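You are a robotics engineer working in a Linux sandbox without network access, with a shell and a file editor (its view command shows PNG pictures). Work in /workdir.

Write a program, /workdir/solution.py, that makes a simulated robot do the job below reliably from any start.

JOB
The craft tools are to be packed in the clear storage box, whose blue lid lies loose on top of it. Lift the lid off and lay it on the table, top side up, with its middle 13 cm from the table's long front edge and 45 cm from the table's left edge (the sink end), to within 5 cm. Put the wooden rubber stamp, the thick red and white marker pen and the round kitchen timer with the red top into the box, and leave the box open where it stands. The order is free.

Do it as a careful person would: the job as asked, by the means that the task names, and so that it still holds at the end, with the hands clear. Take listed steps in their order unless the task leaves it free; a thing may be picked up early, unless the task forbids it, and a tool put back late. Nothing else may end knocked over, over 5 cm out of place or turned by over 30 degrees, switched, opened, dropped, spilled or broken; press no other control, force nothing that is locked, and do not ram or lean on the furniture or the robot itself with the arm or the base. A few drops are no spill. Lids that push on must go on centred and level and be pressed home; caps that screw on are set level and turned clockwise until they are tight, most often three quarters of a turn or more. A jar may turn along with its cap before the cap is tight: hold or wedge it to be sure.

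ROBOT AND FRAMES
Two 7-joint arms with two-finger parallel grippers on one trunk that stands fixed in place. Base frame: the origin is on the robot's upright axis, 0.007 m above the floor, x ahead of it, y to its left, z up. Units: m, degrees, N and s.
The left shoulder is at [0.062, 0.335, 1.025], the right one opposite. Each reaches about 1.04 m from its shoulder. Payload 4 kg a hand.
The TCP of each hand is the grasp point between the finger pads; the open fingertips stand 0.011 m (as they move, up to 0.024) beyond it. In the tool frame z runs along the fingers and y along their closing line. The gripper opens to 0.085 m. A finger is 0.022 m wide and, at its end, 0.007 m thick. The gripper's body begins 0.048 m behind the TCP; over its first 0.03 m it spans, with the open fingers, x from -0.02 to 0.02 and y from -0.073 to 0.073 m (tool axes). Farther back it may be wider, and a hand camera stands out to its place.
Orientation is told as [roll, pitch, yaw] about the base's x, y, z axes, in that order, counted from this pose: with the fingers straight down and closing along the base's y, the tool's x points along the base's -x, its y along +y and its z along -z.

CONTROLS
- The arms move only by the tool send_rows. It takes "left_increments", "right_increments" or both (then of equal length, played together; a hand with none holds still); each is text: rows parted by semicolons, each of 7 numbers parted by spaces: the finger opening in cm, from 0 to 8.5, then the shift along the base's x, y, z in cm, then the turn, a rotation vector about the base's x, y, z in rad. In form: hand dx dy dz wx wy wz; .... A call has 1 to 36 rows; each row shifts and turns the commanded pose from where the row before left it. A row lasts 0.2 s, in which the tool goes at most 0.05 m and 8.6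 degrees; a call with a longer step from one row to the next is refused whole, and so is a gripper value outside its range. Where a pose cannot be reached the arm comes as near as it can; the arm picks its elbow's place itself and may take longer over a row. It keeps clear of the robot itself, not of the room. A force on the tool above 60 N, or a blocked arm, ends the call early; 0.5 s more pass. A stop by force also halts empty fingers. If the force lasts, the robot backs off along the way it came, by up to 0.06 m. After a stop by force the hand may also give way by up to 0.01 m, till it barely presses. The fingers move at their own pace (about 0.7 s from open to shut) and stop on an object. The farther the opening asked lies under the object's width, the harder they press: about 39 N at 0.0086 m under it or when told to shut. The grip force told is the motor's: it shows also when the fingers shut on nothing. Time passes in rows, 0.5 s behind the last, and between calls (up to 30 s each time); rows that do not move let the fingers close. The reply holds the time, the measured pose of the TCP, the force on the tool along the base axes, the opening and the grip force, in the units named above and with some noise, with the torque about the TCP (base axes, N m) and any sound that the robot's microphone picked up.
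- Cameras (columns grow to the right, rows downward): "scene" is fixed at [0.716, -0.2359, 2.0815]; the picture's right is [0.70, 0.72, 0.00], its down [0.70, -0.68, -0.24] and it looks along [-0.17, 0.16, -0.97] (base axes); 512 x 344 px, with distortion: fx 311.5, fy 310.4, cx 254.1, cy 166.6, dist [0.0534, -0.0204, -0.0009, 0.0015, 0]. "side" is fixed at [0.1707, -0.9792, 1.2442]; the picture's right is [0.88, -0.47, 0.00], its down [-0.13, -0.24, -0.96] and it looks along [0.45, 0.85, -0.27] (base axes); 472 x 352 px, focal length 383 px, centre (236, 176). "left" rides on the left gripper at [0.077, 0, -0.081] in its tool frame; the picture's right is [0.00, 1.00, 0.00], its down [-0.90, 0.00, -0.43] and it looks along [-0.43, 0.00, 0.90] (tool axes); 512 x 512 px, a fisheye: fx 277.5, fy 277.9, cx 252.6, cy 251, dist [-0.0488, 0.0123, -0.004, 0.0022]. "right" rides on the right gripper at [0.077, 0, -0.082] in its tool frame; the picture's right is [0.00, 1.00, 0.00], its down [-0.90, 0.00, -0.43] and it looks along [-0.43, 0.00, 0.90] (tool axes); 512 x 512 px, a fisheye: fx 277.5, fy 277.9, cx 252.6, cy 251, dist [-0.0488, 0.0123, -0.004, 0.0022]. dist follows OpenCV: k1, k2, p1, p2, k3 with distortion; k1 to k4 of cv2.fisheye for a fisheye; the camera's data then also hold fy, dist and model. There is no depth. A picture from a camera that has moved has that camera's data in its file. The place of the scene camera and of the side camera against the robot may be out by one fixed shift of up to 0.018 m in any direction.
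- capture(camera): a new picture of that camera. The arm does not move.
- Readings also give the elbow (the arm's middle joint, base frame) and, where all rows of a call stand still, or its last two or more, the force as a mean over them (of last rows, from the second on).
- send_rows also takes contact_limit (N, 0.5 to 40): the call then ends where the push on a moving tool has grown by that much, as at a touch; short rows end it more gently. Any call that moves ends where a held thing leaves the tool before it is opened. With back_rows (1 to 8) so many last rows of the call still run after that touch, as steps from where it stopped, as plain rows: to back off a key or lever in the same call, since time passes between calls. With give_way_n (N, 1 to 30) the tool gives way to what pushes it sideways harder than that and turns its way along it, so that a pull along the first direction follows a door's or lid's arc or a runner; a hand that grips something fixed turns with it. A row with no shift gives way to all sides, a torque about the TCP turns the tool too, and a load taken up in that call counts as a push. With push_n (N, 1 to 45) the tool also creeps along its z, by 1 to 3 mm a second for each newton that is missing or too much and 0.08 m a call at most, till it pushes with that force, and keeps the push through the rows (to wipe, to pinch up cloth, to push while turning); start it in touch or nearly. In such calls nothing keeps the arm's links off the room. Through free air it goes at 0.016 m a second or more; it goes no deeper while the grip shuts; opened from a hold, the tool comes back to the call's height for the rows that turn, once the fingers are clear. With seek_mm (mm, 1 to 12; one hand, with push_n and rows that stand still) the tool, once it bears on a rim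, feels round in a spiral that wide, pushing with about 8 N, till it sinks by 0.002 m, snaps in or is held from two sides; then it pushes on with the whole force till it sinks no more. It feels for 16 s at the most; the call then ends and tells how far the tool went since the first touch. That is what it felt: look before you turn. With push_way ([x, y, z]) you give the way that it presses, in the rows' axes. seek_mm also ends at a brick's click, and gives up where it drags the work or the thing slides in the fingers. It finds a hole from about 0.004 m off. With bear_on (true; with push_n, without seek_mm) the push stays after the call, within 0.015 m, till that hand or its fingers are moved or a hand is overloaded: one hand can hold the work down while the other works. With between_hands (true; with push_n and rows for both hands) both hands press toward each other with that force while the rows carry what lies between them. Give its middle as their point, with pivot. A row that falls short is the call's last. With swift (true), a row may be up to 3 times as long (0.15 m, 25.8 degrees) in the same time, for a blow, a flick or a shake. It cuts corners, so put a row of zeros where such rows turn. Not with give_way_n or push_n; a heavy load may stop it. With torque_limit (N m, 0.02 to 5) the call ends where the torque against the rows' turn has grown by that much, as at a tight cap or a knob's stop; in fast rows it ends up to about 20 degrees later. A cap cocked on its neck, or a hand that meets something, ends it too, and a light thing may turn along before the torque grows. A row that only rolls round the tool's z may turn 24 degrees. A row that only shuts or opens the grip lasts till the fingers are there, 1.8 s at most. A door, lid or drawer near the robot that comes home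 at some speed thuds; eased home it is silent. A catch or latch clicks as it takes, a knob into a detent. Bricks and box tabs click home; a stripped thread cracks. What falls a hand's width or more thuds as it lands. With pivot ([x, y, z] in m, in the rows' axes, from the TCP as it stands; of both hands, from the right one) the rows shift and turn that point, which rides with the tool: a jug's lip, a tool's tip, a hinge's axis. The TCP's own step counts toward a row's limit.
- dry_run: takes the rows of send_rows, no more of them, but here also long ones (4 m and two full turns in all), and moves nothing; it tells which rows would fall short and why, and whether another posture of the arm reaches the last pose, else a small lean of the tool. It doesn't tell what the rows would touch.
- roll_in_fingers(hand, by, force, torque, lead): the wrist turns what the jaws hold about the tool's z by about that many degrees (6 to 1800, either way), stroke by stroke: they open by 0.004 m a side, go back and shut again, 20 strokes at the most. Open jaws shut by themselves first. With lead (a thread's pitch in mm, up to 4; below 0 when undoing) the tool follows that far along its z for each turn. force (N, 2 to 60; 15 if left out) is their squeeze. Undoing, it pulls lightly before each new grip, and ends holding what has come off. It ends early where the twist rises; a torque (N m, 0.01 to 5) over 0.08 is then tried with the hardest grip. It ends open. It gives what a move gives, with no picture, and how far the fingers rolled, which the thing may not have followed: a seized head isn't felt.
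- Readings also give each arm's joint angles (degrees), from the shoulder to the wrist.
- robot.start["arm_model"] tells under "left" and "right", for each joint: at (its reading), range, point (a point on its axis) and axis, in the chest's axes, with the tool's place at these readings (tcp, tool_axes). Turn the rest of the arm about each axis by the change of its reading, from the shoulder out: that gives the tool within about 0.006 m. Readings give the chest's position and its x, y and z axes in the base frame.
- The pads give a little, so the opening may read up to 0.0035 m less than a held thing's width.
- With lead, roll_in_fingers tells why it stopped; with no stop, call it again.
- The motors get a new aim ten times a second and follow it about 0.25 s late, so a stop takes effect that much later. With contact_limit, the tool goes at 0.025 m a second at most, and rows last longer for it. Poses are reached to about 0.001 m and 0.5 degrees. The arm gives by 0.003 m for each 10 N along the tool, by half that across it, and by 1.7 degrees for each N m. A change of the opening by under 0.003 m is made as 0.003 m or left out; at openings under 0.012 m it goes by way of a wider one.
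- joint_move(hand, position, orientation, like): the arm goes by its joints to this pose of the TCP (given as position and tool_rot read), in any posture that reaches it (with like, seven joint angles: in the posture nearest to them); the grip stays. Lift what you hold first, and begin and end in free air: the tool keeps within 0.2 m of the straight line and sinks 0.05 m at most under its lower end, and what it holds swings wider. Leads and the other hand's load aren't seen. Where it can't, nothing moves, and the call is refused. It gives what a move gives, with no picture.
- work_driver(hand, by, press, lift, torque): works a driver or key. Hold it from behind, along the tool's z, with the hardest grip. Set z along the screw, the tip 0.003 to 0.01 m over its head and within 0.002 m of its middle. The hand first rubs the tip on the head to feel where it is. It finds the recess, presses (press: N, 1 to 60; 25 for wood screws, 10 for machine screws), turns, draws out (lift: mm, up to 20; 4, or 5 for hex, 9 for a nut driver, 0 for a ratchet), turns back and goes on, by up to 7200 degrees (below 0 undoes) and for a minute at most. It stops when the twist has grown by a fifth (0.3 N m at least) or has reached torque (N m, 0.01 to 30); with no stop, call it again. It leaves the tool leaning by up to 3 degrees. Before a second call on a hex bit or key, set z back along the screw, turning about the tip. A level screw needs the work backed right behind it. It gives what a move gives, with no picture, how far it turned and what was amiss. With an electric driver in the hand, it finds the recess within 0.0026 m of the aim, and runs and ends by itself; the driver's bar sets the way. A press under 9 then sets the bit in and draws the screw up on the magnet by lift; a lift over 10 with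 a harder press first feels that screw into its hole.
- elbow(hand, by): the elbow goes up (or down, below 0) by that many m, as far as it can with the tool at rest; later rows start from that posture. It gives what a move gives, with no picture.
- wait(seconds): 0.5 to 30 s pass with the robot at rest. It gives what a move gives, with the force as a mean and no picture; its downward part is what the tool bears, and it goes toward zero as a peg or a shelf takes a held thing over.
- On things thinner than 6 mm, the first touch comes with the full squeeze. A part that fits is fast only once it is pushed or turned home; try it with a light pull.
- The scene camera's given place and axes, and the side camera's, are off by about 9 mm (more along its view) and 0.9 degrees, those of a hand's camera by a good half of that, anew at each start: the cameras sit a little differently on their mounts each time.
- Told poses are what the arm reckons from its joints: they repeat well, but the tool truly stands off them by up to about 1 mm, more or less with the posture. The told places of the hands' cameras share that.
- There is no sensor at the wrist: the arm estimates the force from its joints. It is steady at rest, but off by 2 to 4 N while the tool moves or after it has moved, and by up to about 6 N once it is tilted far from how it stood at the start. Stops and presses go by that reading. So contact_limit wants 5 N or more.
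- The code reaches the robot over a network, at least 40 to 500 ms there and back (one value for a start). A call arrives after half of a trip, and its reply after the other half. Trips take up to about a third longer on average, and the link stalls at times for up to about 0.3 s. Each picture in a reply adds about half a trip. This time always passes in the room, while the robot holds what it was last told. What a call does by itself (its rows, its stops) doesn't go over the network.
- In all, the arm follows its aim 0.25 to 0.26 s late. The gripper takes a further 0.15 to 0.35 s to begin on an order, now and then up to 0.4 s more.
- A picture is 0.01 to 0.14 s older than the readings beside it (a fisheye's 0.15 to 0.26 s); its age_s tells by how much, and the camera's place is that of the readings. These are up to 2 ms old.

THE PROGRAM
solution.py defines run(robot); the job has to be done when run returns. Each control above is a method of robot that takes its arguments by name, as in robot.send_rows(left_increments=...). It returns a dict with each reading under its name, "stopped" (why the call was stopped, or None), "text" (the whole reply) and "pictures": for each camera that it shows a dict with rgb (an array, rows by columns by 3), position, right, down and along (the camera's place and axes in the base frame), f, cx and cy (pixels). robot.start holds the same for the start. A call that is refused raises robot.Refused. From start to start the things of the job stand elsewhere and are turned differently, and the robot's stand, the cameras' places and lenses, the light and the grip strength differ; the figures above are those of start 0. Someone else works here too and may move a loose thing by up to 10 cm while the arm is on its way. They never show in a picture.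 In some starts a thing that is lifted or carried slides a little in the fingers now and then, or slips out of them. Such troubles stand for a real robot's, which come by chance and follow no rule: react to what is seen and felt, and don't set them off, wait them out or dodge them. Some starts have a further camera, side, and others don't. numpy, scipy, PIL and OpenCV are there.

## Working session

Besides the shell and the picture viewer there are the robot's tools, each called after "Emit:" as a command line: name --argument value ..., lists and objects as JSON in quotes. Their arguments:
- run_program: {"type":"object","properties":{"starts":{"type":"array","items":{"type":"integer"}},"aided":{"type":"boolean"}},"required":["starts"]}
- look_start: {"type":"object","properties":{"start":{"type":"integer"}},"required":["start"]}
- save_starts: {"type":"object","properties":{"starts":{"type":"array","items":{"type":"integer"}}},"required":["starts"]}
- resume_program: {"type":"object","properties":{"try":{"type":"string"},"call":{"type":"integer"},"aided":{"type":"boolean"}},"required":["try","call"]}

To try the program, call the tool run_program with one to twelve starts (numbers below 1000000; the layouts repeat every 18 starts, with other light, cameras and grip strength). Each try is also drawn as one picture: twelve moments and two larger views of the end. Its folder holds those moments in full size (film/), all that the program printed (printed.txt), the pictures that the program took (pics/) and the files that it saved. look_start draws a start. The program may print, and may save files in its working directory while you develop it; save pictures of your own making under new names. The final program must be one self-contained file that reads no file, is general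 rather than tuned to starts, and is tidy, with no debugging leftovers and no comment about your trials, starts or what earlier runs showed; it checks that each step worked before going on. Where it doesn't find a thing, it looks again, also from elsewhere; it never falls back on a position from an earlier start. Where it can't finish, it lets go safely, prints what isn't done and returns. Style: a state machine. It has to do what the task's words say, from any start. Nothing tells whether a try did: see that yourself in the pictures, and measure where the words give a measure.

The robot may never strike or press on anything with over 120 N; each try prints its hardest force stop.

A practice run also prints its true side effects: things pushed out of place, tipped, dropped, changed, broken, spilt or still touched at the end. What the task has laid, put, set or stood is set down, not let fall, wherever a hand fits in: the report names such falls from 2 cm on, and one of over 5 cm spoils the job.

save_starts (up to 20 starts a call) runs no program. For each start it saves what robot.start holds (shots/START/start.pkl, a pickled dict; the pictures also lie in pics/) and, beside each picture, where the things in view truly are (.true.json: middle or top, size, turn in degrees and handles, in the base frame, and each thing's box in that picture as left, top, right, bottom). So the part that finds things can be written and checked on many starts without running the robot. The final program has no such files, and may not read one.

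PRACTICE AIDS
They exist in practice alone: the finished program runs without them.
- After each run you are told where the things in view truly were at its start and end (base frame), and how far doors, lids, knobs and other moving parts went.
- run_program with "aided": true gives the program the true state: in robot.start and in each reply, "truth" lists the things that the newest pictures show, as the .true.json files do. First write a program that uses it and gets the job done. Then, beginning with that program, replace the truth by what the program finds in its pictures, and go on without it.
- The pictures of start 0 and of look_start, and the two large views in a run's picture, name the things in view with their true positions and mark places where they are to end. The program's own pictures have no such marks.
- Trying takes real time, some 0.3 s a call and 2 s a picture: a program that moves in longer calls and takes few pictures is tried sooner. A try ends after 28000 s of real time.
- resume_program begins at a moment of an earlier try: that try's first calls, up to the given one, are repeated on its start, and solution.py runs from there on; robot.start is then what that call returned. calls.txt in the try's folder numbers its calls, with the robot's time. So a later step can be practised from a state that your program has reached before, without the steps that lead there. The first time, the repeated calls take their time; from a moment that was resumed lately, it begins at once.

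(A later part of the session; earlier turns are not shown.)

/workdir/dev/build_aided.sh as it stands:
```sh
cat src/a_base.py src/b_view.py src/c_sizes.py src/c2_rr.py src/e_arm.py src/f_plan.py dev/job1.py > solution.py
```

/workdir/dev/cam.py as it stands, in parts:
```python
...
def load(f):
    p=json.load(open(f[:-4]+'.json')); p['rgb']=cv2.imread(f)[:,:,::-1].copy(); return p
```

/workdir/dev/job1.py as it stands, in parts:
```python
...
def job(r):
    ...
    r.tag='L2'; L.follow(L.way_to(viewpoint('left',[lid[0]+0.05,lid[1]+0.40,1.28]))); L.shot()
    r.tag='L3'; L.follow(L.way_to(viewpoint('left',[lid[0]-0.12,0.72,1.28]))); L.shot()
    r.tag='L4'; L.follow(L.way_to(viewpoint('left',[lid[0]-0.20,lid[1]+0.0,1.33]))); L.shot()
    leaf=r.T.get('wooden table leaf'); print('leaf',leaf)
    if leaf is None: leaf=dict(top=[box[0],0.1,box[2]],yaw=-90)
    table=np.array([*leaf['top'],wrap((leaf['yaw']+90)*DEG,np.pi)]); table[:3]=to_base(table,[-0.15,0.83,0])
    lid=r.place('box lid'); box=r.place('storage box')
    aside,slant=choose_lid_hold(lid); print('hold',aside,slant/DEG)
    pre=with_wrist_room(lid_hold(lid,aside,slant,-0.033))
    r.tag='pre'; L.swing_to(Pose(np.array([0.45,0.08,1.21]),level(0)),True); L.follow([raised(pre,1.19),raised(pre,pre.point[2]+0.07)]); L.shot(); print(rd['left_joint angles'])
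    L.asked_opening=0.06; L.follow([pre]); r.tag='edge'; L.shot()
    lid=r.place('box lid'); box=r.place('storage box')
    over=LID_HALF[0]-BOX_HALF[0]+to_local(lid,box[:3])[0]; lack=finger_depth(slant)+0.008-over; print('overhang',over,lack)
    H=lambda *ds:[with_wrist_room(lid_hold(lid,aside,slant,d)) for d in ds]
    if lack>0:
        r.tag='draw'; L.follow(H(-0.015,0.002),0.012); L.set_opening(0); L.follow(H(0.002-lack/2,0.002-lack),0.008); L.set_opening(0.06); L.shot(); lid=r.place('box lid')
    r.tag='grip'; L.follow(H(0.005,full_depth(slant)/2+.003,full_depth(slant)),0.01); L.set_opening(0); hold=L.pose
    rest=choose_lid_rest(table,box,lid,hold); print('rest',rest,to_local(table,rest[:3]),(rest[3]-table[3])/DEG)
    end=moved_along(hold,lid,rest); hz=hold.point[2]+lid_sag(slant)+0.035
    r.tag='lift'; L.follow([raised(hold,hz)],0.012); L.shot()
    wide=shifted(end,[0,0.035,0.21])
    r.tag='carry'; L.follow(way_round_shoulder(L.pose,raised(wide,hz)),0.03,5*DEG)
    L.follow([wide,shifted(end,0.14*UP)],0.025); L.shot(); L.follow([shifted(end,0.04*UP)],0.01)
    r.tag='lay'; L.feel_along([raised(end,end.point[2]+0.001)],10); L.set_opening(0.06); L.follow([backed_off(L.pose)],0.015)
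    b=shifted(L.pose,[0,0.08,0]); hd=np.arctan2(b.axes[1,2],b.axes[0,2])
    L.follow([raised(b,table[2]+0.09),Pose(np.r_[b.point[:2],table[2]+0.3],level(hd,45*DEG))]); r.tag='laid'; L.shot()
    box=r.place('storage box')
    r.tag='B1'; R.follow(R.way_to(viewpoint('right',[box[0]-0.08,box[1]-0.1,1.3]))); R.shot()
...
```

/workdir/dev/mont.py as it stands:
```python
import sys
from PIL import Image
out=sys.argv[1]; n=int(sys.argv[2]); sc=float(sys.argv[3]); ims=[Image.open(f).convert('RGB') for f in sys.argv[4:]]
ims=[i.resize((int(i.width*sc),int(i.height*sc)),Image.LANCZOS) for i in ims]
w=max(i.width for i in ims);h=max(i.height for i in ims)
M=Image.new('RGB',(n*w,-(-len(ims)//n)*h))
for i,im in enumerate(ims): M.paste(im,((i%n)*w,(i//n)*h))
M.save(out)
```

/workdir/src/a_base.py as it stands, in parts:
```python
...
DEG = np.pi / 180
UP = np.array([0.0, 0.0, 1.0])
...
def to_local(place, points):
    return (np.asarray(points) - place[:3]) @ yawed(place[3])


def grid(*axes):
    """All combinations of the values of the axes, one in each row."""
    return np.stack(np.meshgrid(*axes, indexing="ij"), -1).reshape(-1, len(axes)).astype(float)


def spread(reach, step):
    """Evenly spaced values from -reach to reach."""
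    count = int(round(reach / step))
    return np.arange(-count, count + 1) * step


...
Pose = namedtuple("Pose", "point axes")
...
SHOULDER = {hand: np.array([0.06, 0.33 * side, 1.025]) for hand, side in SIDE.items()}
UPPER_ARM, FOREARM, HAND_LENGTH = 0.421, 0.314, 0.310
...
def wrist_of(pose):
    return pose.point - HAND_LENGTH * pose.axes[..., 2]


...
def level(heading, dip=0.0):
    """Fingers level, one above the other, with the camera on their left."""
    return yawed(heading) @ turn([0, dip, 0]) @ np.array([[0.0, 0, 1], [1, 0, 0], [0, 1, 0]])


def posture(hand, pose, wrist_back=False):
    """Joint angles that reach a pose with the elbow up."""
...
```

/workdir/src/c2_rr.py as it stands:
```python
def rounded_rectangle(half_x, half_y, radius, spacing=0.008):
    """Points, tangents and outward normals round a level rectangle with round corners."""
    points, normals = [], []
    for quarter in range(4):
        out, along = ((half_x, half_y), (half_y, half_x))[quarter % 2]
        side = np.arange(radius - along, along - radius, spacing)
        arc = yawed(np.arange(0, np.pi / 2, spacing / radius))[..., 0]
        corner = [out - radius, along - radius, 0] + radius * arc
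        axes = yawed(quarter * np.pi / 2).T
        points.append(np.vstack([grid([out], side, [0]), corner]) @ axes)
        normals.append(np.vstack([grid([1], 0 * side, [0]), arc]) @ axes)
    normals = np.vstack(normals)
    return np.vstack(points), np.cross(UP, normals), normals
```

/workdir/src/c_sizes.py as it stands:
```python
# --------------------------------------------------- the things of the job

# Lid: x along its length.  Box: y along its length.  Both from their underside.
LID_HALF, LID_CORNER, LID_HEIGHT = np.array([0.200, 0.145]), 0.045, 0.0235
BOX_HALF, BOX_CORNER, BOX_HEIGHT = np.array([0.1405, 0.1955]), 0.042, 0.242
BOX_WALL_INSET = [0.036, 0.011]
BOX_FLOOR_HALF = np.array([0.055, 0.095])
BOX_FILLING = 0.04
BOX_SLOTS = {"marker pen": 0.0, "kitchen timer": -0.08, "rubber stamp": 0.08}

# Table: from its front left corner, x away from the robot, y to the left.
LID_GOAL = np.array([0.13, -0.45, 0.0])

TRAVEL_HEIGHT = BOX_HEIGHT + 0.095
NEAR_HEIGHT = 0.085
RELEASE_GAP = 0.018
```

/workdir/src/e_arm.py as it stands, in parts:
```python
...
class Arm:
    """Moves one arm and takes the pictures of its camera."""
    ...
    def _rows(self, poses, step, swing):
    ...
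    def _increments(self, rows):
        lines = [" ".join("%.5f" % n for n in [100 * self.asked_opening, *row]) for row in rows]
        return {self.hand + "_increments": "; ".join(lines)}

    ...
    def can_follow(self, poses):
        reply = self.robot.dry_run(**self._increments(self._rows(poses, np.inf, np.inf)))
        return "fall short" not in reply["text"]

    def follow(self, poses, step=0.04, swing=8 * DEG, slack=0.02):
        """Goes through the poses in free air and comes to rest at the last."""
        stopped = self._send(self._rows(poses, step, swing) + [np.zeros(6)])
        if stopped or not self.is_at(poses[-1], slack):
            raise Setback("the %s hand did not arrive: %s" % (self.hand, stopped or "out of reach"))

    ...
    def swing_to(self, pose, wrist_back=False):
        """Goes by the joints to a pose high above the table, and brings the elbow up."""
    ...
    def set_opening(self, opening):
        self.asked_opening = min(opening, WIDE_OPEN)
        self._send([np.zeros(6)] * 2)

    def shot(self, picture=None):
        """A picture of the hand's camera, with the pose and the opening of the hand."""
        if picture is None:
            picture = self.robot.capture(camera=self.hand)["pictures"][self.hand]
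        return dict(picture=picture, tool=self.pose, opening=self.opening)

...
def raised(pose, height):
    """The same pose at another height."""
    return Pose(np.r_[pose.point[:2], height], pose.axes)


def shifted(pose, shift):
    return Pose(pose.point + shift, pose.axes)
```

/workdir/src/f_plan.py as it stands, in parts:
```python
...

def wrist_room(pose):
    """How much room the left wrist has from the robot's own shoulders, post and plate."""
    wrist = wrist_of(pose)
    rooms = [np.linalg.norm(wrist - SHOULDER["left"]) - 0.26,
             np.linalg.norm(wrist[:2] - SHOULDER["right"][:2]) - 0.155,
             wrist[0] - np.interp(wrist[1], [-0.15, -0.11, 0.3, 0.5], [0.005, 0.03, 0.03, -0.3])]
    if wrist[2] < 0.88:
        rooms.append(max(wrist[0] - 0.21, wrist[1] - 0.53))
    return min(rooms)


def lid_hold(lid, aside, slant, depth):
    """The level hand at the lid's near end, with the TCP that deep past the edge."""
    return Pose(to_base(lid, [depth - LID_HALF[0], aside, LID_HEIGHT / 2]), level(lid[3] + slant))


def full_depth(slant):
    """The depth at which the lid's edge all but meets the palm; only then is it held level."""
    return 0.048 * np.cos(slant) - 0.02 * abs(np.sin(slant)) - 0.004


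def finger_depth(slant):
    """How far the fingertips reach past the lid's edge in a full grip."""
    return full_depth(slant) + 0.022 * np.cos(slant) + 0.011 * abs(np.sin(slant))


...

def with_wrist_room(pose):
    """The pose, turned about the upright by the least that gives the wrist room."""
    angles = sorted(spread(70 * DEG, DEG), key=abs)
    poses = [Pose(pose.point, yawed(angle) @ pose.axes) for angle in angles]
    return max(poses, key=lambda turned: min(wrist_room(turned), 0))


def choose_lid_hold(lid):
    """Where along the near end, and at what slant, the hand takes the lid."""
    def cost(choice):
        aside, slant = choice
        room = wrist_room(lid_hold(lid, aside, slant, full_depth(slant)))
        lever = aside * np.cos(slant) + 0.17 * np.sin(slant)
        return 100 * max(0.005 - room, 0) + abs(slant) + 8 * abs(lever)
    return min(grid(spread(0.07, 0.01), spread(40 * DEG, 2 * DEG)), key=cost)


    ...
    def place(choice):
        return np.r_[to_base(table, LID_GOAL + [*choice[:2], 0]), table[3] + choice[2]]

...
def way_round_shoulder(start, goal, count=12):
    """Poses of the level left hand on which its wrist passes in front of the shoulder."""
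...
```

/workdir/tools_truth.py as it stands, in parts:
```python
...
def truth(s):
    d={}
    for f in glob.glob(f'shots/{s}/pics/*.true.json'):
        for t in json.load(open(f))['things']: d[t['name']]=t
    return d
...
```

```bash
cd /workdir && cut -c1-220 runs/012_start15/printed.txt | grep -v '^ *$' | tail -5; for s in 1 2 3 4 5; do echo == $s; grep -E '^(take|put|MOVED|SETBACK|FAIL|hold|overh|rest|\[)' runs/012_start$s/printed.txt | cut -c1-130; done; tail -3 runs/012_start15/calls.txt | cut -c1-600
```

```text
leaf {'name': 'wooden table leaf', 'top': [0.464, 0.154, 0.784], 'size': [1.56, 0.27], 'yaw': -85.0}
hold -0.07 28.0
13 pre l 45.5 [0.4501, 0.0794, 1.21] F [5.9, -3.5, 0.5] 0.085 0.1 [0.441, 0.1, 1.038] 4.0 0  
14 pre l 47.7 [0.3143, 0.0417, 1.1986] F [5.2, -5.1, 1.1] 0.085 0.0 [0.441, 0.1, 1.038] 4.0 0  
FAIL the left hand did not arrive: out of reach
== 1
hold 0.0 0.0
[86.0, 27.0, -13.1, 138.3, -67.1, -89.8, -73.6]
overhang 0.07958370757675155 -0.005583707576751543
rest [ 0.57727139  0.39304021  0.777      -0.36651914] [ 0.11 -0.45  0.  ] -16.0
take marker pen [ 0.  0. -1.] 0.10548864453816802 0.054234126766611705 {'name': 'marker pen', 'centre': [0.598, -0.666, 0.786], 's
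put 0.05070196484024224 0.08478545167006461 [-0.00051714 -0.00015023  0.0654    ]
take kitchen timer [-0.16  0.06 -0.98] 0.07948982209460792 0.0485780240991112 {'name': 'kitchen timer', 'centre': [0.572, -0.507, 
put 0.023318032575769823 0.601186178013934 [ 0.03871376 -0.07931766  0.0697    ]
take rubber stamp [-0.16  0.06 -0.98] 0.1245660956340789 0.05161933661710783 {'name': 'rubber stamp', 'centre': [0.452, -0.503, 0.
put 0.03810249008982047 0.3203528079140593 [-0.03978358  0.08005623  0.1043    ]
== 2
hold 0.0 0.0
[83.3, 26.8, -10.5, 138.1, -90.2, -95.4, -74.4]
overhang 0.03950304609687215 0.03449695390312786
rest [ 0.55548336  0.48936766  0.778      -0.17453293] [ 0.11  -0.442  0.   ] -12.0
take marker pen [ 0.  0. -1.] 0.05612258003252329 0.09205602967913647 {'name': 'marker pen', 'centre': [0.583, -0.306, 0.787], 'si
put 0.04973342708978605 0.08123409284865732 [ 1.41523422e-05 -3.15910923e-04  6.46000000e-02]
take kitchen timer [ 0.  0. -1.] 0.05602184868694322 0.058967711858904204 {'name': 'kitchen timer', 'centre': [0.721, -0.276, 0.79
put 0.012882239811614639 1.280026997782886 [ 0.04003816 -0.08019633  0.0674    ]
take rubber stamp [ 0.  0. -1.] 0.18673450580376338 0.006370637940167221 {'name': 'rubber stamp', 'centre': [0.707, -0.402, 0.817]
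put 0.020541270780000054 0.6075558030932439 [-0.03990351  0.08020171  0.1019    ]
== 3
hold 0.0 0.0
[83.5, 29.9, -7.3, 125.6, -91.2, -94.5, -65.2]
overhang 0.07952492665133443 -0.005524926651334416
rest [ 0.54316716  0.46738578  0.782      -0.2268928 ] [ 0.11 -0.45  0.  ] -16.0
take marker pen [ 0.  0. -1.] 0.04623716306882952 0.05483383278538908 {'name': 'marker pen', 'centre': [0.527, -0.388, 0.791], 'si
put 0.046012671470939466 0.09641314068004142 [-0.00040466  0.00091447  0.0645    ]
take kitchen timer [-0.16  0.06 -0.98] 0.205769028817203 0.047119272344355104 {'name': 'kitchen timer', 'centre': [0.547, -0.516, 
put 0.02391722229249213 0.5604440815096803 [ 0.0394477  -0.07976556  0.0696    ]
take rubber stamp [-0.09  0.15 -0.98] 0.040868990058339605 0.22367667839887434 {'name': 'rubber stamp', 'centre': [0.676, -0.244, 
put 0.021891412874864933 0.5788221201000114 [-0.03997076  0.07990437  0.1036    ]
== 4
hold 0.0 0.0
[78.3, 25.6, -6.2, 138.6, -80.7, -90.4, -73.6]
overhang 0.039277119322288376 0.034722880677711634
rest [ 0.59237418  0.49624403  0.781      -0.15707963] [ 0.11 -0.45  0.  ] -10.0
take marker pen [ 0.  0. -1.] 0.0868478826716578 0.0988025990728912 {'name': 'marker pen', 'centre': [0.582, -0.622, 0.79], 'size'
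put 0.04795614791764963 0.09307135359051225 [0.00011162 0.00057231 0.0672    ]
take kitchen timer [ 0.  0. -1.] 0.13746656228958942 0.004833352998233582 {'name': 'kitchen timer', 'centre': [0.722, -0.48, 0.799
put 0.012478828688143387 1.3321024654261093 [ 0.03971386 -0.08064663  0.067     ]
take rubber stamp [-0.22  0.26 -0.94] 0.04698227233451358 0.3062440790898147 {'name': 'rubber stamp', 'centre': [0.685, -0.25, 0.8
put 0.029994880244474456 0.49711135304495063 [-0.03973349  0.07932995  0.1054    ]
== 5
hold 0.0 0.0
[87.6, 29.8, -9.4, 124.3, -103.3, -101.4, -65.7]
overhang 0.07952271603708443 -0.005522716037084416
rest [ 0.56623456  0.44724281  0.787      -0.26179939] [ 0.11  -0.442  0.   ] -16.0
take marker pen [ 0.  0. -1.] 0.12008652554679085 0.06631136300561935 {'name': 'marker pen', 'centre': [0.554, -0.51, 0.796], 'siz
put 0.049658475158992 0.07542567598619752 [-0.00032867 -0.00079497  0.0648    ]
take kitchen timer [-0.03  0.17 -0.98] 0.18594496973023303 0.1670025154053722 {'name': 'kitchen timer', 'centre': [0.736, -0.403, 
put 0.024364300267856936 0.539320977302082 [ 0.0389815  -0.07916774  0.0688    ]
take rubber stamp [ 0.  0. -1.] 0.050581013320974325 0.03109360269072336 {'name': 'rubber stamp', 'centre': [0.499, -0.278, 0.826]
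put 0.024697171150042514 0.4648094041593631 [-0.03932277  0.08086681  0.1025    ]
12 35.4 s capture
13 45.5 s joint_move
14 47.7 s send_rows
```

Emit:
save_starts --starts '[69,87,105,123,141,159,20,21,22,23,24,25,26,27,28,29,30,31,34,35]'

```text
shots/69: start.pkl, pics/000_scene.true.json, pics/000_right.true.json, pics/000_left.true.json, pics/000_side.true.json
shots/87: start.pkl, pics/000_scene.true.json, pics/000_right.true.json, pics/000_left.true.json, pics/000_side.true.json
shots/105: start.pkl, pics/000_scene.true.json, pics/000_right.true.json, pics/000_left.true.json, pics/000_side.true.json
shots/123: start.pkl, pics/000_scene.true.json, pics/000_right.true.json, pics/000_left.true.json, pics/000_side.true.json
shots/141: start.pkl, pics/000_scene.true.json, pics/000_right.true.json, pics/000_left.true.json, pics/000_side.true.json
shots/159: start.pkl, pics/000_scene.true.json, pics/000_right.true.json, pics/000_left.true.json, pics/000_side.true.json
shots/20: start.pkl, pics/000_scene.true.json, pics/000_right.true.json, pics/000_left.true.json, pics/000_side.true.json
shots/21: start.pkl, pics/000_scene.true.json, pics/000_right.true.json, pics/000_left.true.json, pics/000_side.true.json
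shots/22: start.pkl, pics/000_scene.true.json, pics/000_right.true.json, pics/000_left.true.json, pics/000_side.true.json
shots/23: start.pkl, pics/000_scene.true.json, pics/000_right.true.json, pics/000_left.true.json, pics/000_side.true.json
shots/24: start.pkl, pics/000_scene.true.json, pics/000_right.true.json, pics/000_left.true.json, pics/000_side.true.json
shots/25: start.pkl, pics/000_scene.true.json, pics/000_right.true.json, pics/000_left.true.json, pics/000_side.true.json
shots/26: start.pkl, pics/000_scene.true.json, pics/000_right.true.json, pics/000_left.true.json, pics/000_side.true.json
shots/27: start.pkl, pics/000_scene.true.json, pics/000_right.true.json, pics/000_left.true.json, pics/000_side.true.json
shots/28: start.pkl, pics/000_scene.true.json, pics/000_right.true.json, pics/000_left.true.json, pics/000_side.true.json
shots/29: start.pkl, pics/000_scene.true.json, pics/000_right.true.json, pics/000_left.true.json, pics/000_side.true.json
shots/30: start.pkl, pics/000_scene.true.json, pics/000_right.true.json, pics/000_left.true.json, pics/000_side.true.json
shots/31: start.pkl, pics/000_scene.true.json, pics/000_right.true.json, pics/000_left.true.json, pics/000_side.true.json
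shots/34: start.pkl, pics/000_scene.true.json, pics/000_right.true.json, pics/000_left.true.json, pics/000_side.true.json
shots/35: start.pkl, pics/000_scene.true.json, pics/000_right.true.json, pics/000_left.true.json, pics/000_side.true.json
```

```bash
cd /workdir && cat tools_truth.py
```

```text
import json,glob,pickle
def truth(s):
    d={}
    for f in glob.glob(f'shots/{s}/pics/*.true.json'):
        for t in json.load(open(f))['things']: d[t['name']]=t
    return d
if __name__=='__main__':
  for s in range(18):
    d=truth(s); st=pickle.load(open(f'shots/{s}/start.pkl','rb'))
    print(s, st['left_position'], st['right_position'], st['pictures']['scene']['position'], st['pictures']['scene']['rgb'].shape, st['pictures'].get('side',{}).get('position'), st['pictures']['left']['model'], st['pictures']['left']['f'])
    for n in sorted(d):
        t=d[n]; print('   ',*[v if k in ('name','centre','size','yaw','tilt','foot_top_z') else (k,v) for k,v in t.items() if k!='box'])
```

```bash
cd /workdir && python - <<'EOF'
import os,pickle
from tools_truth import truth
ss=sorted(map(int,os.listdir('shots')),key=lambda s:(s%18,s))
for s in ss:
    d=truth(s); st=pickle.load(open(f'shots/{s}/start.pkl','rb'))
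    g=lambda n:(d[n].get('centre') or d[n].get('top'))[:2] if n in d else None
    print(s%18,s,g('box lid'),d['box lid']['yaw'],g('storage box'),g('wooden table leaf'),g('marker pen'),st['left_position'],st['right_position'],'side' in st['pictures'])
EOF
```

```text
0 0 [0.617, 0.035] 3.0 [0.637, 0.036] None [0.544, -0.3] [0.3631, 0.1004, 1.205] [0.3234, -0.1926, 1.205] True
0 18 [0.617, 0.035] 3.0 [0.637, 0.036] None [0.544, -0.3] [0.36, 0.1097, 1.2052] [0.3282, -0.1839, 1.2262] True
1 1 [0.53, -0.122] -8.0 [0.55, -0.124] [0.584, 0.011] [0.598, -0.666] [0.3753, -0.0307, 1.2087] [0.3067, -0.3425, 1.2097] True
1 19 [0.53, -0.122] -8.0 [0.55, -0.124] None [0.598, -0.666] [0.3752, -0.0243, 1.2179] [0.2993, -0.35, 1.2425] True
2 2 [0.595, 0.05] 179.0 [0.575, 0.05] None [0.583, -0.306] [0.3477, 0.1429, 1.2109] [0.3182, -0.2002, 1.2106] True
2 20 [0.595, 0.05] 179.0 [0.575, 0.05] None [0.583, -0.306] [0.3529, 0.1311, 1.2149] [0.3123, -0.2102, 1.2148] True
3 3 [0.607, 0.02] 3.0 [0.627, 0.021] None [0.527, -0.388] [0.3678, 0.0791, 1.2147] [0.3651, -0.2791, 1.2147] True
3 21 [0.607, 0.02] 3.0 [0.627, 0.021] None [0.527, -0.388] [0.3636, 0.0962, 1.2188] [0.3071, -0.2178, 1.2186] True
4 4 [0.631, 0.019] 172.0 [0.611, 0.022] [0.639, 0.117] [0.582, -0.622] [0.4662, 0.5763, 1.2149] [0.3208, -0.1965, 1.2142] True
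4 22 [0.631, 0.019] 172.0 [0.611, 0.022] [0.639, 0.117] [0.581, -0.622] [0.4671, 0.5758, 1.2039] [0.3039, -0.2215, 1.2397] True
5 5 [0.568, 0.038] -2.0 [0.588, 0.037] None [0.554, -0.51] [0.3716, 0.0578, 1.2201] [0.307, -0.2175, 1.2476] True
5 23 [0.568, 0.038] -2.0 [0.588, 0.037] None [0.554, -0.51] [0.366, 0.0878, 1.2222] [0.3583, -0.2873, 1.2214] True
5 20003 [0.568, 0.038] -2.0 [0.588, 0.037] None [0.554, -0.51] [0.3635, 0.0939, 1.2381] [0.3104, -0.2127, 1.248] True
6 6 [0.618, -0.053] 174.0 [0.598, -0.051] None [0.537, -0.54] [0.3739, 0.039, 1.2506] [0.2791, -0.2517, 1.248] True
6 24 [0.618, -0.053] 174.0 [0.598, -0.051] None [0.537, -0.541] [0.3744, 0.0333, 1.2492] [0.305, -0.2201, 1.2516] True
7 7 [0.627, 0.022] 1.0 [0.647, 0.023] None [0.64, -0.44] [0.3718, 0.0568, 1.2039] [0.3242, -0.1908, 1.2037] True
7 25 [0.627, 0.022] 1.0 [0.647, 0.023] None [0.64, -0.44] [0.3672, 0.0832, 1.2208] [0.3141, -0.2082, 1.2212] True
8 8 [0.576, -0.054] 167.0 [0.556, -0.05] None [0.45, -0.354] [0.4596, 0.0158, 1.2076] [0.3262, -0.324, 1.2077] True
8 26 [0.576, -0.054] 167.0 [0.556, -0.05] None [0.45, -0.354] [0.4592, 0.0145, 1.2129] [0.327, -0.3232, 1.2127] True
9 9 [0.605, 0.057] 5.0 [0.625, 0.059] None [0.758, -0.578] [0.3667, 0.0845, 1.2081] [0.3358, -0.1714, 1.2083] True
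9 27 [0.605, 0.057] 5.0 [0.625, 0.059] [0.598, 0.126] [0.758, -0.578] [0.3398, 0.5406, 1.2149] [0.3322, -0.1762, 1.2142] True
10 10 [0.578, 0.078] 11.0 [0.598, 0.081] None [0.724, -0.337] [0.3636, 0.0964, 1.2083] [0.3483, -0.1415, 1.2081] True
10 28 [0.578, 0.078] 11.0 [0.598, 0.081] None [0.724, -0.337] [0.3496, 0.1388, 1.2523] [0.3364, -0.1681, 1.2165] True
11 11 [0.6, 0.156] -172.0 [0.58, 0.154] None [0.506, -0.49] [0.3427, 0.1543, 1.2111] [0.3443, -0.1521, 1.2109] True
11 29 [0.6, 0.156] -172.0 [0.58, 0.154] [0.579, 0.145] [0.506, -0.49] [0.339, 0.1632, 1.2132] [0.3443, -0.1512, 1.2127] True
12 12 [0.606, 0.105] 175.0 [0.586, 0.107] None [0.742, -0.374] [0.354, 0.1281, 1.2201] [0.3349, -0.1721, 1.2205] True
12 30 [0.606, 0.105] 175.0 [0.586, 0.107] None [0.742, -0.374] [0.3546, 0.1247, 1.2022] [0.3418, -0.1574, 1.2021] True
13 13 [0.565, -0.078] -6.0 [0.585, -0.08] None [0.53, -0.376] [0.3685, 0.076, 1.2212] [0.312, -0.211, 1.2207] True
13 31 [0.565, -0.078] -6.0 [0.585, -0.08] None [0.53, -0.376] [0.4587, 0.0375, 1.2054] [0.3683, -0.276, 1.2043] True
14 14 [0.682, 0.158] 179.0 [0.662, 0.158] [0.648, 0.136] [0.571, -0.43] [0.3353, 0.1705, 1.2192] [0.3438, -0.1533, 1.2192] True
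14 32 [0.682, 0.157] 179.0 [0.662, 0.158] None [0.571, -0.43] [0.3352, 0.1694, 1.2175] [0.3277, -0.1853, 1.2178] True
14 50 [0.682, 0.158] 179.0 [0.662, 0.158] None [0.571, -0.43] [0.3195, 0.564, 1.2089] [0.3496, -0.1397, 1.2469] True
15 15 [0.441, 0.1] 4.0 [0.461, 0.101] None [0.413, -0.371] [0.357, 0.1187, 1.2168] [0.3302, -0.1798, 1.217] True
15 33 [0.541, 0.108] 4.0 [0.561, 0.11] None [0.512, -0.363] [0.3562, 0.1201, 1.2296] [0.3523, -0.1334, 1.2067] True
15 51 [0.541, 0.108] 4.0 [0.561, 0.11] None [0.512, -0.363] [0.3639, 0.0959, 1.2154] [0.3542, -0.1272, 1.2156] True
15 69 [0.541, 0.108] 4.0 [0.561, 0.11] None [0.512, -0.363] [0.341, 0.1582, 1.2055] [0.3243, -0.1905, 1.2058] True
15 87 [0.541, 0.108] 4.0 [0.561, 0.11] None [0.512, -0.363] [0.3499, 0.1387, 1.2436] [0.3251, -0.1892, 1.2118] True
15 105 [0.541, 0.108] 4.0 [0.561, 0.11] None [0.512, -0.363] [0.3515, 0.1342, 1.2373] [0.3256, -0.1883, 1.2053] True
15 123 [0.441, 0.1] 4.0 [0.461, 0.101] None [0.413, -0.371] [0.3526, 0.1312, 1.2212] [0.3486, -0.1424, 1.2213] True
15 141 [0.541, 0.108] 4.0 [0.561, 0.11] None [0.512, -0.363] [0.3599, 0.1086, 1.207] [0.3466, -0.1457, 1.2315] True
15 159 [0.541, 0.108] 4.0 [0.561, 0.11] None [0.512, -0.363] [0.3596, 0.1105, 1.2096] [0.3338, -0.1732, 1.2097] True
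15 1005 [0.541, 0.108] 4.0 [0.561, 0.11] None [0.512, -0.363] [0.3507, 0.1362, 1.2128] [0.3526, -0.1319, 1.2124] True
16 16 [0.61, 0.105] 7.0 [0.63, 0.108] None [0.748, -0.298] [0.3525, 0.1314, 1.2103] [0.3612, -0.1067, 1.2106] True
16 34 [0.61, 0.105] 7.0 [0.63, 0.108] None [0.748, -0.298] [0.3508, 0.1346, 1.2205] [0.3602, -0.1098, 1.2209] True
17 17 [0.584, -0.024] -176.0 [0.564, -0.025] None [0.691, -0.56] [0.4597, 0.0156, 1.2075] [0.3259, -0.3244, 1.2078] True
17 35 [0.584, -0.024] -176.0 [0.564, -0.025] None [0.691, -0.56] [0.3721, 0.0583, 1.2132] [0.3024, -0.2245, 1.2669] True
```

```bash
cd /workdir && python - <<'EOF'
import pickle
st=pickle.load(open('shots/15/start.pkl','rb'))
for j in st['arm_model']['left']['joints'] if 'joints' in st['arm_model']['left'] else st['arm_model']['left'].items(): print(j)
EOF
python dev/mont.py /tmp/m.png 2 1.5 $(ls runs/012_start15/film/* | tail -4); ls runs/012_start15/film/
```

```text
('at', [31.7, 8.63, -4.47, 65.63, 0.7, 105.82, 144.06])
('range', [[-175.0, 175.0], [-126.0, 126.0], [-175.0, 175.0], [2.0, 145.0], [-175.0, 175.0], [-117.0, 117.0], [-175.0, 175.0]])
('point', [[0.06, 0.33, -0.1284], [0.0628, 0.3346, 0.0], [0.093, 0.3234, 0.208], [0.1161, 0.3017, 0.4161], [0.2748, 0.1788, 0.4728], [0.3573, 0.1188, 0.5015], [0.357, 0.1188, 0.3341]])
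('axis', [[0.0, 0.0, -1.0], [0.5255, 0.8508, 0.0], [0.1277, -0.0789, 0.9887], [0.5895, 0.8077, -0.0117], [0.7793, -0.5648, 0.2716], [0.5868, 0.8097, 0.0], [-0.0008, 0.0007, -1.0]])
('slides', [False, False, False, False, False, False, False])
('tcp', [0.3569, 0.1189, 0.192])
('tool_axes', [[-1.0, -0.0001, 0.0008], [-0.0001, 1.0, 0.0007], [-0.0008, 0.0007, -1.0]])
00_0s.png
01_0s.png
02_12s.png
03_12s.png
04_24s.png
05_24s.png
06_31s.png
07_31s.png
08_45s.png
09_45s.png
10_48s.png
11_48s.png
```

View /tmp/m.png

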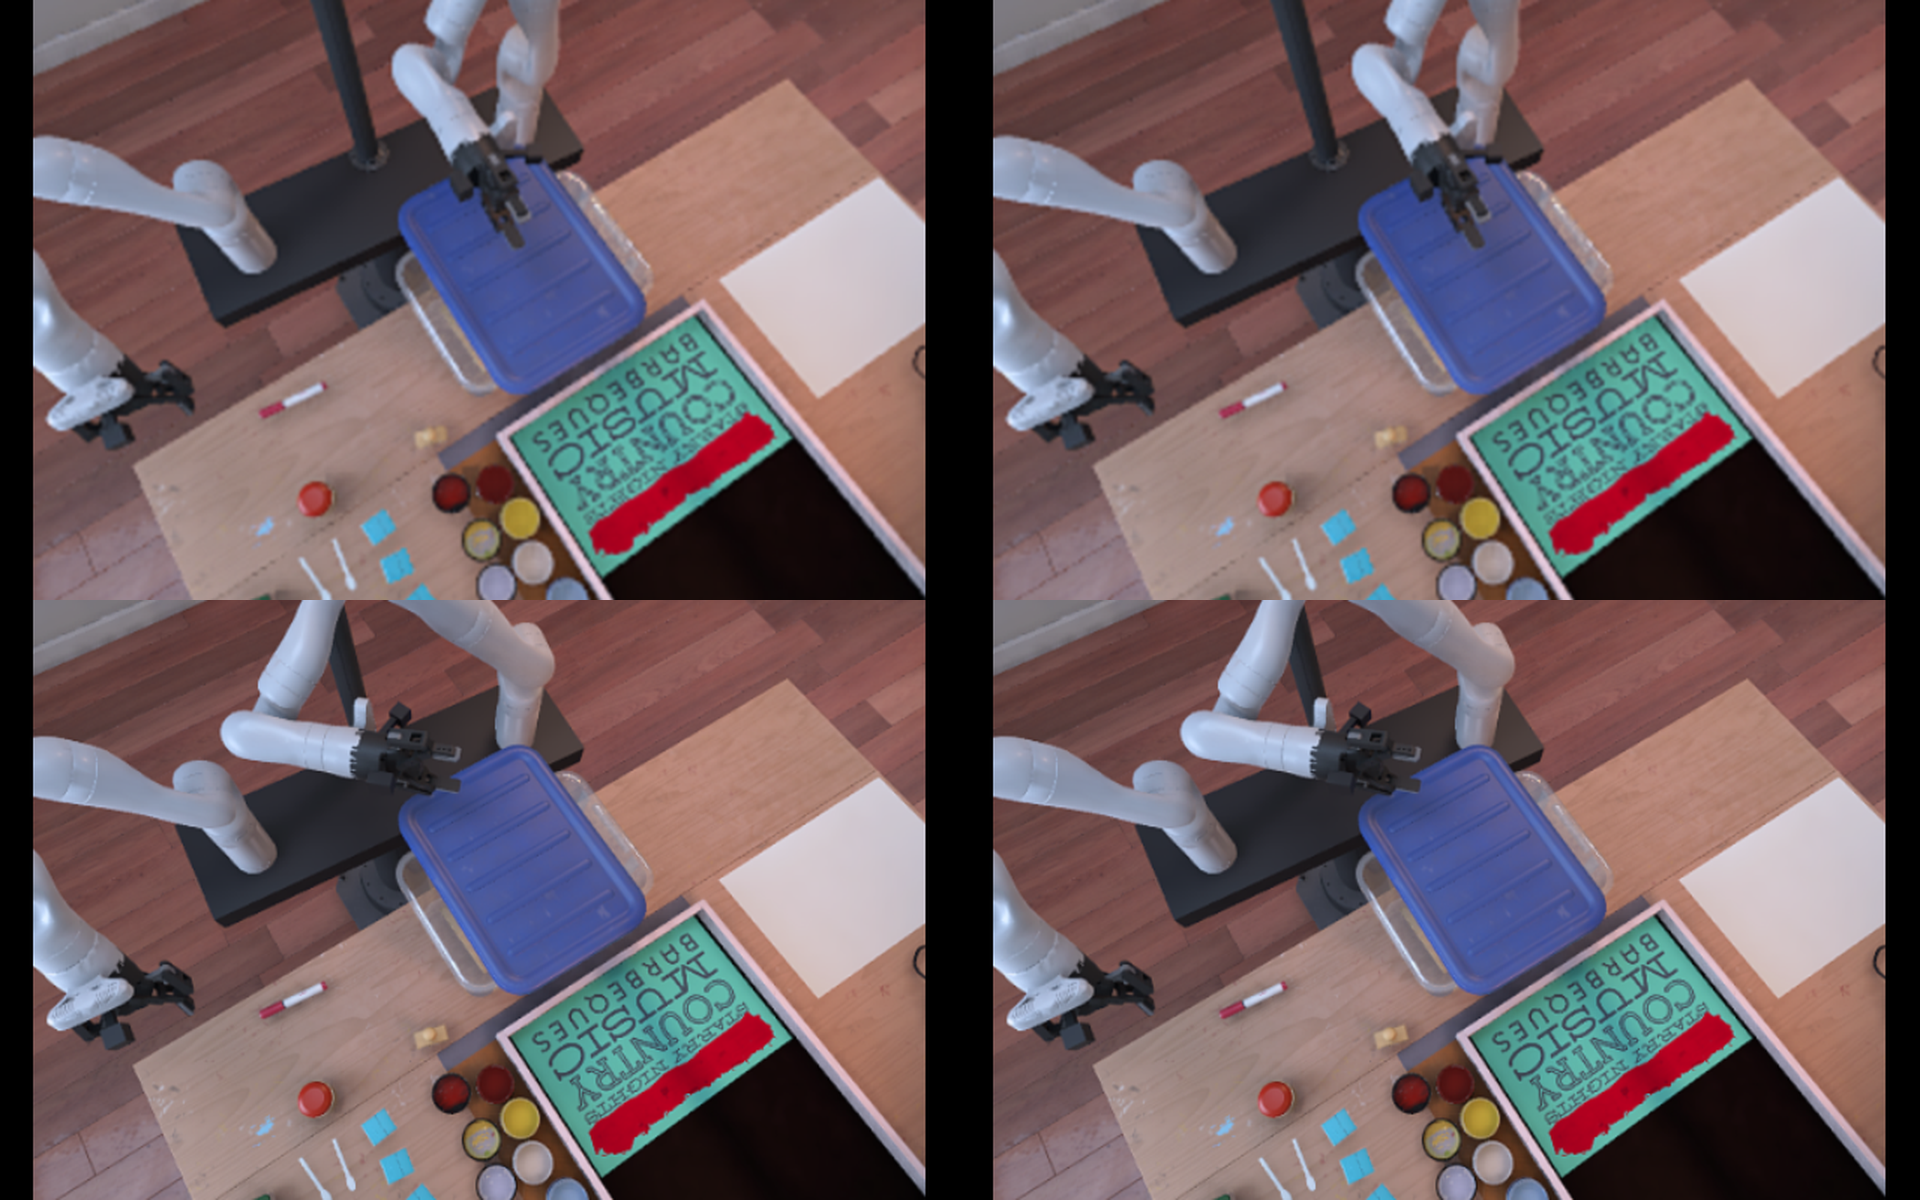

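```bash
cd /workdir && cat > dev/e5.py <<'EOF'
def run(robot):
    rd=dict(robot.start); L=Arm(robot,'left',rd)
    print(rd['left_joint angles'],rd['left_elbow'])
    why={}
    for z in (1.04,1.16):
      for h in (20,30,40,50):
        print('z',z,'heading',h)
        for x in (0.06,0.04,0.02,0.0,-0.02):
            line=''
            for y in (0.05,0.0,-0.04,-0.08,-0.11,-0.14,-0.17,-0.2):
                ax=level(h*DEG); P=lambda x,y,z:Pose(np.array([x,y,z])+HAND_LENGTH*ax[:,2],ax)
                way=way_round_shoulder(L.pose,P(0.1,y,z),4)+[P(x,y,z)]
                t=robot.dry_run(**L._increments(L._rows(way,np.inf,np.inf)))['text']
                import re
                if 'fall short' not in t: line+=' .'
                else:
                    k=re.sub(r'[-\d.]+','',t)[:160]; why.setdefault(k,(chr(65+len(why)),t)); line+=' '+why[k][0]
            print('%5.2f'%x,line)
    for v in why.values(): print(v)
EOF
cat src/a_base.py src/b_view.py src/c_sizes.py src/c2_rr.py src/e_arm.py src/f_plan.py dev/e5.py > solution.py
```

```text
(no output)
```

Emit:
resume_program --try "012_start15" --call 13 --aided true

```text
start 15: the program ran to its end; ended at 83 s after 320 calls; force stops 0; side effects: none; picture: runs/014_start15/film.png
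truly, at the start (base frame, m): box lid middle [0.441, 0.1, 1.038], turned 4.0 degrees; kitchen timer middle [0.61, -0.399, 0.801], turned -110.0 degrees; storage box middle [0.461, 0.101, 0.905], turned -86.0 degrees; rubber stamp middle [0.605, -0.165, 0.823], turned 78.0 degrees; marker pen middle [0.413, -0.371, 0.793], turned -91.0 degrees; plywood blank middle [0.454, 0.093, 0.818], turned -83.0 degrees; plywood blank middle [0.457, 0.101, 0.806], turned -86.0 degrees; plywood blank middle [0.461, 0.109, 0.794], turned -89.0 degrees
truly, at the end (base frame, m): box lid middle [0.441, 0.1, 1.038], turned 4.0 degrees; wooden table leaf top [0.464, 0.154, 0.784], turned -85.0 degrees; kitchen timer middle [0.61, -0.399, 0.801], turned -110.0 degrees; storage box middle [0.461, 0.101, 0.905], turned -86.0 degrees; rubber stamp middle [0.605, -0.165, 0.823], turned 78.0 degrees; marker pen middle [0.413, -0.371, 0.793], turned -91.0 degrees; dial middle [0.61, -0.399, 0.832], turned to 0.0 degrees (shut 0.0, open 355.0); plywood blank middle [0.454, 0.093, 0.818], turned -83.0 degrees; plywood blank middle [0.457, 0.101, 0.806], turned -86.0 degrees; plywood blank middle [0.461, 0.109, 0.794], turned -89.0 degrees; stir stick middle [0.731, -0.461, 0.785], turned 12.0 degrees
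truly, parts that move: dial turns from 0 (shut) to 355 (open) degrees: 0 at the start, 0 to 0 on the way, 0 at the end
[66.2, 7.0, -6.2, 130.7, -76.1, -78.6, -49.1] [0.0861, 0.2862, 1.442]
z 1.04 heading 20
 0.06  . . . . . . . .
 0.04  . . . . . . . .
 0.02  . . . . . . . .
 0.00  . A A . . . . .
-0.02  A A A . . . . .
z 1.04 heading 30
 0.06  . . . . . . . .
 0.04  . . . . . . . .
 0.02  . . . . . . . .
 0.00  . A A . . . . .
-0.02  A A A . . . B B
z 1.04 heading 40
 0.06  . . . . . . . .
 0.04  . . . . . . . .
 0.02  . . . . . . . .
 0.00  B A A . . . B B
-0.02  A A A . B B B B
z 1.04 heading 50
 0.06  A . . . . . . .
 0.04  A . . . . . . B
 0.02  A . . . . . B B
 0.00  A A A . . B B B
-0.02  A A A . B B B B
z 1.16 heading 20
 0.06  . . . . . . . .
 0.04  . . . . . . . .
 0.02  . . . . . . . .
 0.00  . A A . . . . .
-0.02  A A A A B B B B
z 1.16 heading 30
 0.06  . . . . . . . .
 0.04  . . . . . . . .
 0.02  . . . . . . . B
 0.00  . A A . A B B B
-0.02  A A A A B B B B
z 1.16 heading 40
 0.06  . . . . . . . B
 0.04  . . . . . . B B
 0.02  . . . . A B B B
 0.00  . A A B A B B B
-0.02  A A A B A B B B
z 1.16 heading 50
 0.06  . . . . . A B C
 0.04  . . . . A A B C
 0.02  . A . A A B B C
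 0.00  . A A A B B B C
-0.02  A A A B B B B C
('A', "left hand would fall short: row 5 (row 5: the arm would meet the robot's body; short by 0.012 m and 0.0 degrees; no clear posture reaches the last pose from here; it does with the tool turned by [-4.0, 10.0, 11.0] degrees about the base axes)")
('B', "left hand would fall short: row 5 (row 5: the arm would meet the robot's body; short by 0.01 m and 0.0 degrees; another posture of the arm reaches the last pose)")
('C', "left hand would fall short: row 4, 5 (row 4: the arm would meet the robot's body; short by 0.004 m and 1.0 degrees; another posture of the arm reaches the last pose)")
```

```bash
cd /workdir && python - <<'EOF'
exec(open('src/a_base.py').read())
for z in (1.04,1.16):
  for h in (20,30,40,50):
    print('z',z,'heading',h)
    for x in (0.06,0.04,0.02,0.0,-0.02):
        line=''
        for y in (0.05,0.0,-0.04,-0.08,-0.11,-0.14,-0.17,-0.2):
            ax=level(h*DEG); P=Pose(np.array([x,y,z])+HAND_LENGTH*ax[:,2],ax)
            line+=' %4.0f'%(posture('left',P,True)[5]/DEG)
        print('%5.2f'%x,line)
EOF
```

```text
z 1.04 heading 20
 0.06   -91  -94  -96  -98  -99 -100 -101 -102
 0.04   -91  -94  -97  -99 -100 -101 -103 -104
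 0.02   -92  -95  -97 -100 -101 -102 -104 -105
 0.00   -92  -96  -98 -101 -102 -104 -105 -106
-0.02   -93  -97 -100 -102 -104 -105 -106 -108
z 1.04 heading 30
 0.06   -92  -95  -98 -101 -103 -105 -107 -108
 0.04   -92  -96  -99 -102 -104 -106 -108 -110
 0.02   -92  -97 -100 -103 -105 -107 -109 -111
 0.00   -93  -98 -101 -104 -106 -108 -110 -112
-0.02   -94  -99 -102 -105 -107 -110 -112 -114
z 1.04 heading 40
 0.06   -92  -97 -101 -104 -107 -109 -112 -114
 0.04   -92  -98 -101 -105 -108 -110 -113 -115
 0.02   -93  -98 -102 -106 -109 -111 -114 -116
 0.00   -93  -99 -103 -107 -110 -112 -115 -117
-0.02   -94 -100 -104 -108 -111 -114 -116 -119
z 1.04 heading 50
 0.06   -92  -98 -103 -107 -110 -113 -116 -119
 0.04   -93  -99 -103 -108 -111 -114 -117 -120
 0.02   -93 -100 -104 -109 -112 -115 -118 -121
 0.00   -94 -100 -105 -109 -113 -116 -119 -122
-0.02   -95 -101 -106 -110 -114 -117 -120 -123
z 1.16 heading 20
 0.06  -100 -101 -102 -103 -104 -105 -105 -106
 0.04  -102 -103 -104 -105 -106 -106 -107 -108
 0.02  -104 -105 -106 -107 -107 -108 -109 -110
 0.00  -106 -107 -108 -109 -109 -110 -111 -111
-0.02  -108 -109 -110 -110 -111 -112 -112 -113
z 1.16 heading 30
 0.06  -105 -107 -108 -109 -111 -112 -113 -114
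 0.04  -107 -108 -110 -111 -112 -113 -114 -116
 0.02  -109 -110 -111 -113 -114 -115 -116 -117
 0.00  -110 -112 -113 -115 -116 -117 -118 -119
-0.02  -112 -114 -115 -116 -117 -118 -120 -121
z 1.16 heading 40
 0.06  -109 -111 -113 -115 -117 -118 -120 -121
 0.04  -111 -113 -115 -117 -118 -120 -121 -123
 0.02  -113 -115 -117 -118 -120 -121 -123 -125
 0.00  -114 -116 -118 -120 -122 -123 -125 -126
-0.02  -116 -118 -120 -122 -123 -125 -126 -128
z 1.16 heading 50
 0.06  -113 -116 -118 -121 -122 -124 -126 -128
 0.04  -115 -117 -120 -122 -124 -126 -128 -130
 0.02  -116 -119 -121 -123 -125 -127 -129 -131
 0.00  -117 -120 -122 -125 -127 -129 -131 -133
-0.02  -119 -121 -124 -126 -128 -130 -132 -134
```

```bash
cd /workdir && python - <<'EOF'
s=open('src/f_plan.py').read()
a=s.index('def wrist_room'); b=s.index('def lid_hold')
s=s[:a]+'''def wrist_room(pose):
    """How much room the left wrist has from the robot's own shoulders, post and plate."""
    wrist = wrist_of(pose)
    rooms = [np.linalg.norm(wrist - SHOULDER["left"]) - 0.26,
             np.linalg.norm(wrist[:2] - SHOULDER["right"][:2]) - 0.155,
             wrist[0] - np.interp(wrist[1], [-0.08, -0.04, 0.3, 0.5], [-0.005, 0.025, 0.025, -0.3])]
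    if wrist[2] < 0.88:
        rooms.append(max(wrist[0] - 0.21, wrist[1] - 0.53))
    if wrist[1] < 0:
        rooms.append(0.2 * (110 * DEG - posture("left", pose)[5]))
    return min(rooms)


'''+s[b:]
a=s.index('def with_wrist_room'); b=s.index('def choose_lid_hold')
s=s[:a]+'''def with_wrist_room(lid, aside, slant, depth, room=0.0):
    """The nearest aside and slant that leave the wrist room at that depth."""
    choices = grid(aside + spread(0.24, 0.01), slant + spread(44 * DEG, 2 * DEG))
    for choice in sorted(choices, key=lambda choice: np.hypot(*(choice - [aside, slant]) * [1, 0.3])):
        if wrist_room(lid_hold(lid, *choice, depth)) >= room:
            return choice
    return aside, slant


'''+s[b:]
open('src/f_plan.py','w').write(s)
s=open('dev/job1.py').read()
a=s.index("    pre=with_wrist_room("); b=s.index("    rest=choose_lid_rest")
s=s[:a]+'''    r.tag='pre'; L.swing_to(Pose(np.array([0.45,0.06,lid[2]+0.18]),level(0)),True)
    for room in (0,0.005,0.01,0.02,0.03,0.04,0.05):
        pre=lid_hold(lid,*with_wrist_room(lid,aside,slant,-0.033,room),-0.033)
        way=way_round_shoulder(L.pose,shifted(pre,0.1*UP),4)+[shifted(pre,0.07*UP)]
        ok=L.can_follow(way+[pre]); print('room',room,wrist_of(pre),ok)
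        if ok: break
    L.follow(way); L.shot(); print(rd['left_joint angles'])
    L.asked_opening=0.06; L.follow([pre]); r.tag='edge'; L.shot()
    if np.linalg.norm(lid[:2]-r.place('box lid')[:2])>0.004: print('MOVED lid',lid,r.place('box lid'))
    lid=r.place('box lid'); box=r.place('storage box')
    over=LID_HALF[0]-BOX_HALF[0]+to_local(lid,box[:3])[0]; lack=finger_depth(slant)+0.008-over; print('overhang',over,lack)
    H=lambda *ds:[lid_hold(lid,*with_wrist_room(lid,aside,slant,d),d) for d in ds]
    if lack>0:
        c=with_wrist_room(lid,aside,slant,0.002-lack)
        r.tag='draw'; L.follow([lid_hold(lid,*c,0.002)],0.012); L.set_opening(0); L.follow([lid_hold(lid,*c,0.002-lack)],0.008); L.set_opening(0.06); L.shot(); lid=r.place('box lid')
    r.tag='grip'; L.follow(H(0.005,full_depth(slant)/2+.003,full_depth(slant)),0.01); L.set_opening(0); hold=L.pose
'''+s[b:]
s=s.replace("r.tag='lift'; L.follow([raised(hold,hz)],0.012); L.shot()","r.tag='lift'; L.follow([shifted(hold,0.05*UP),shifted(raised(hold,hz),[max(0.05-wrist_of(hold)[0],0),0,0])],0.012); L.shot()")
open('dev/job1.py','w').write(s)
EOF
sh dev/build_aided.sh; python -c "import solution"
```

```text
(no output)
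```

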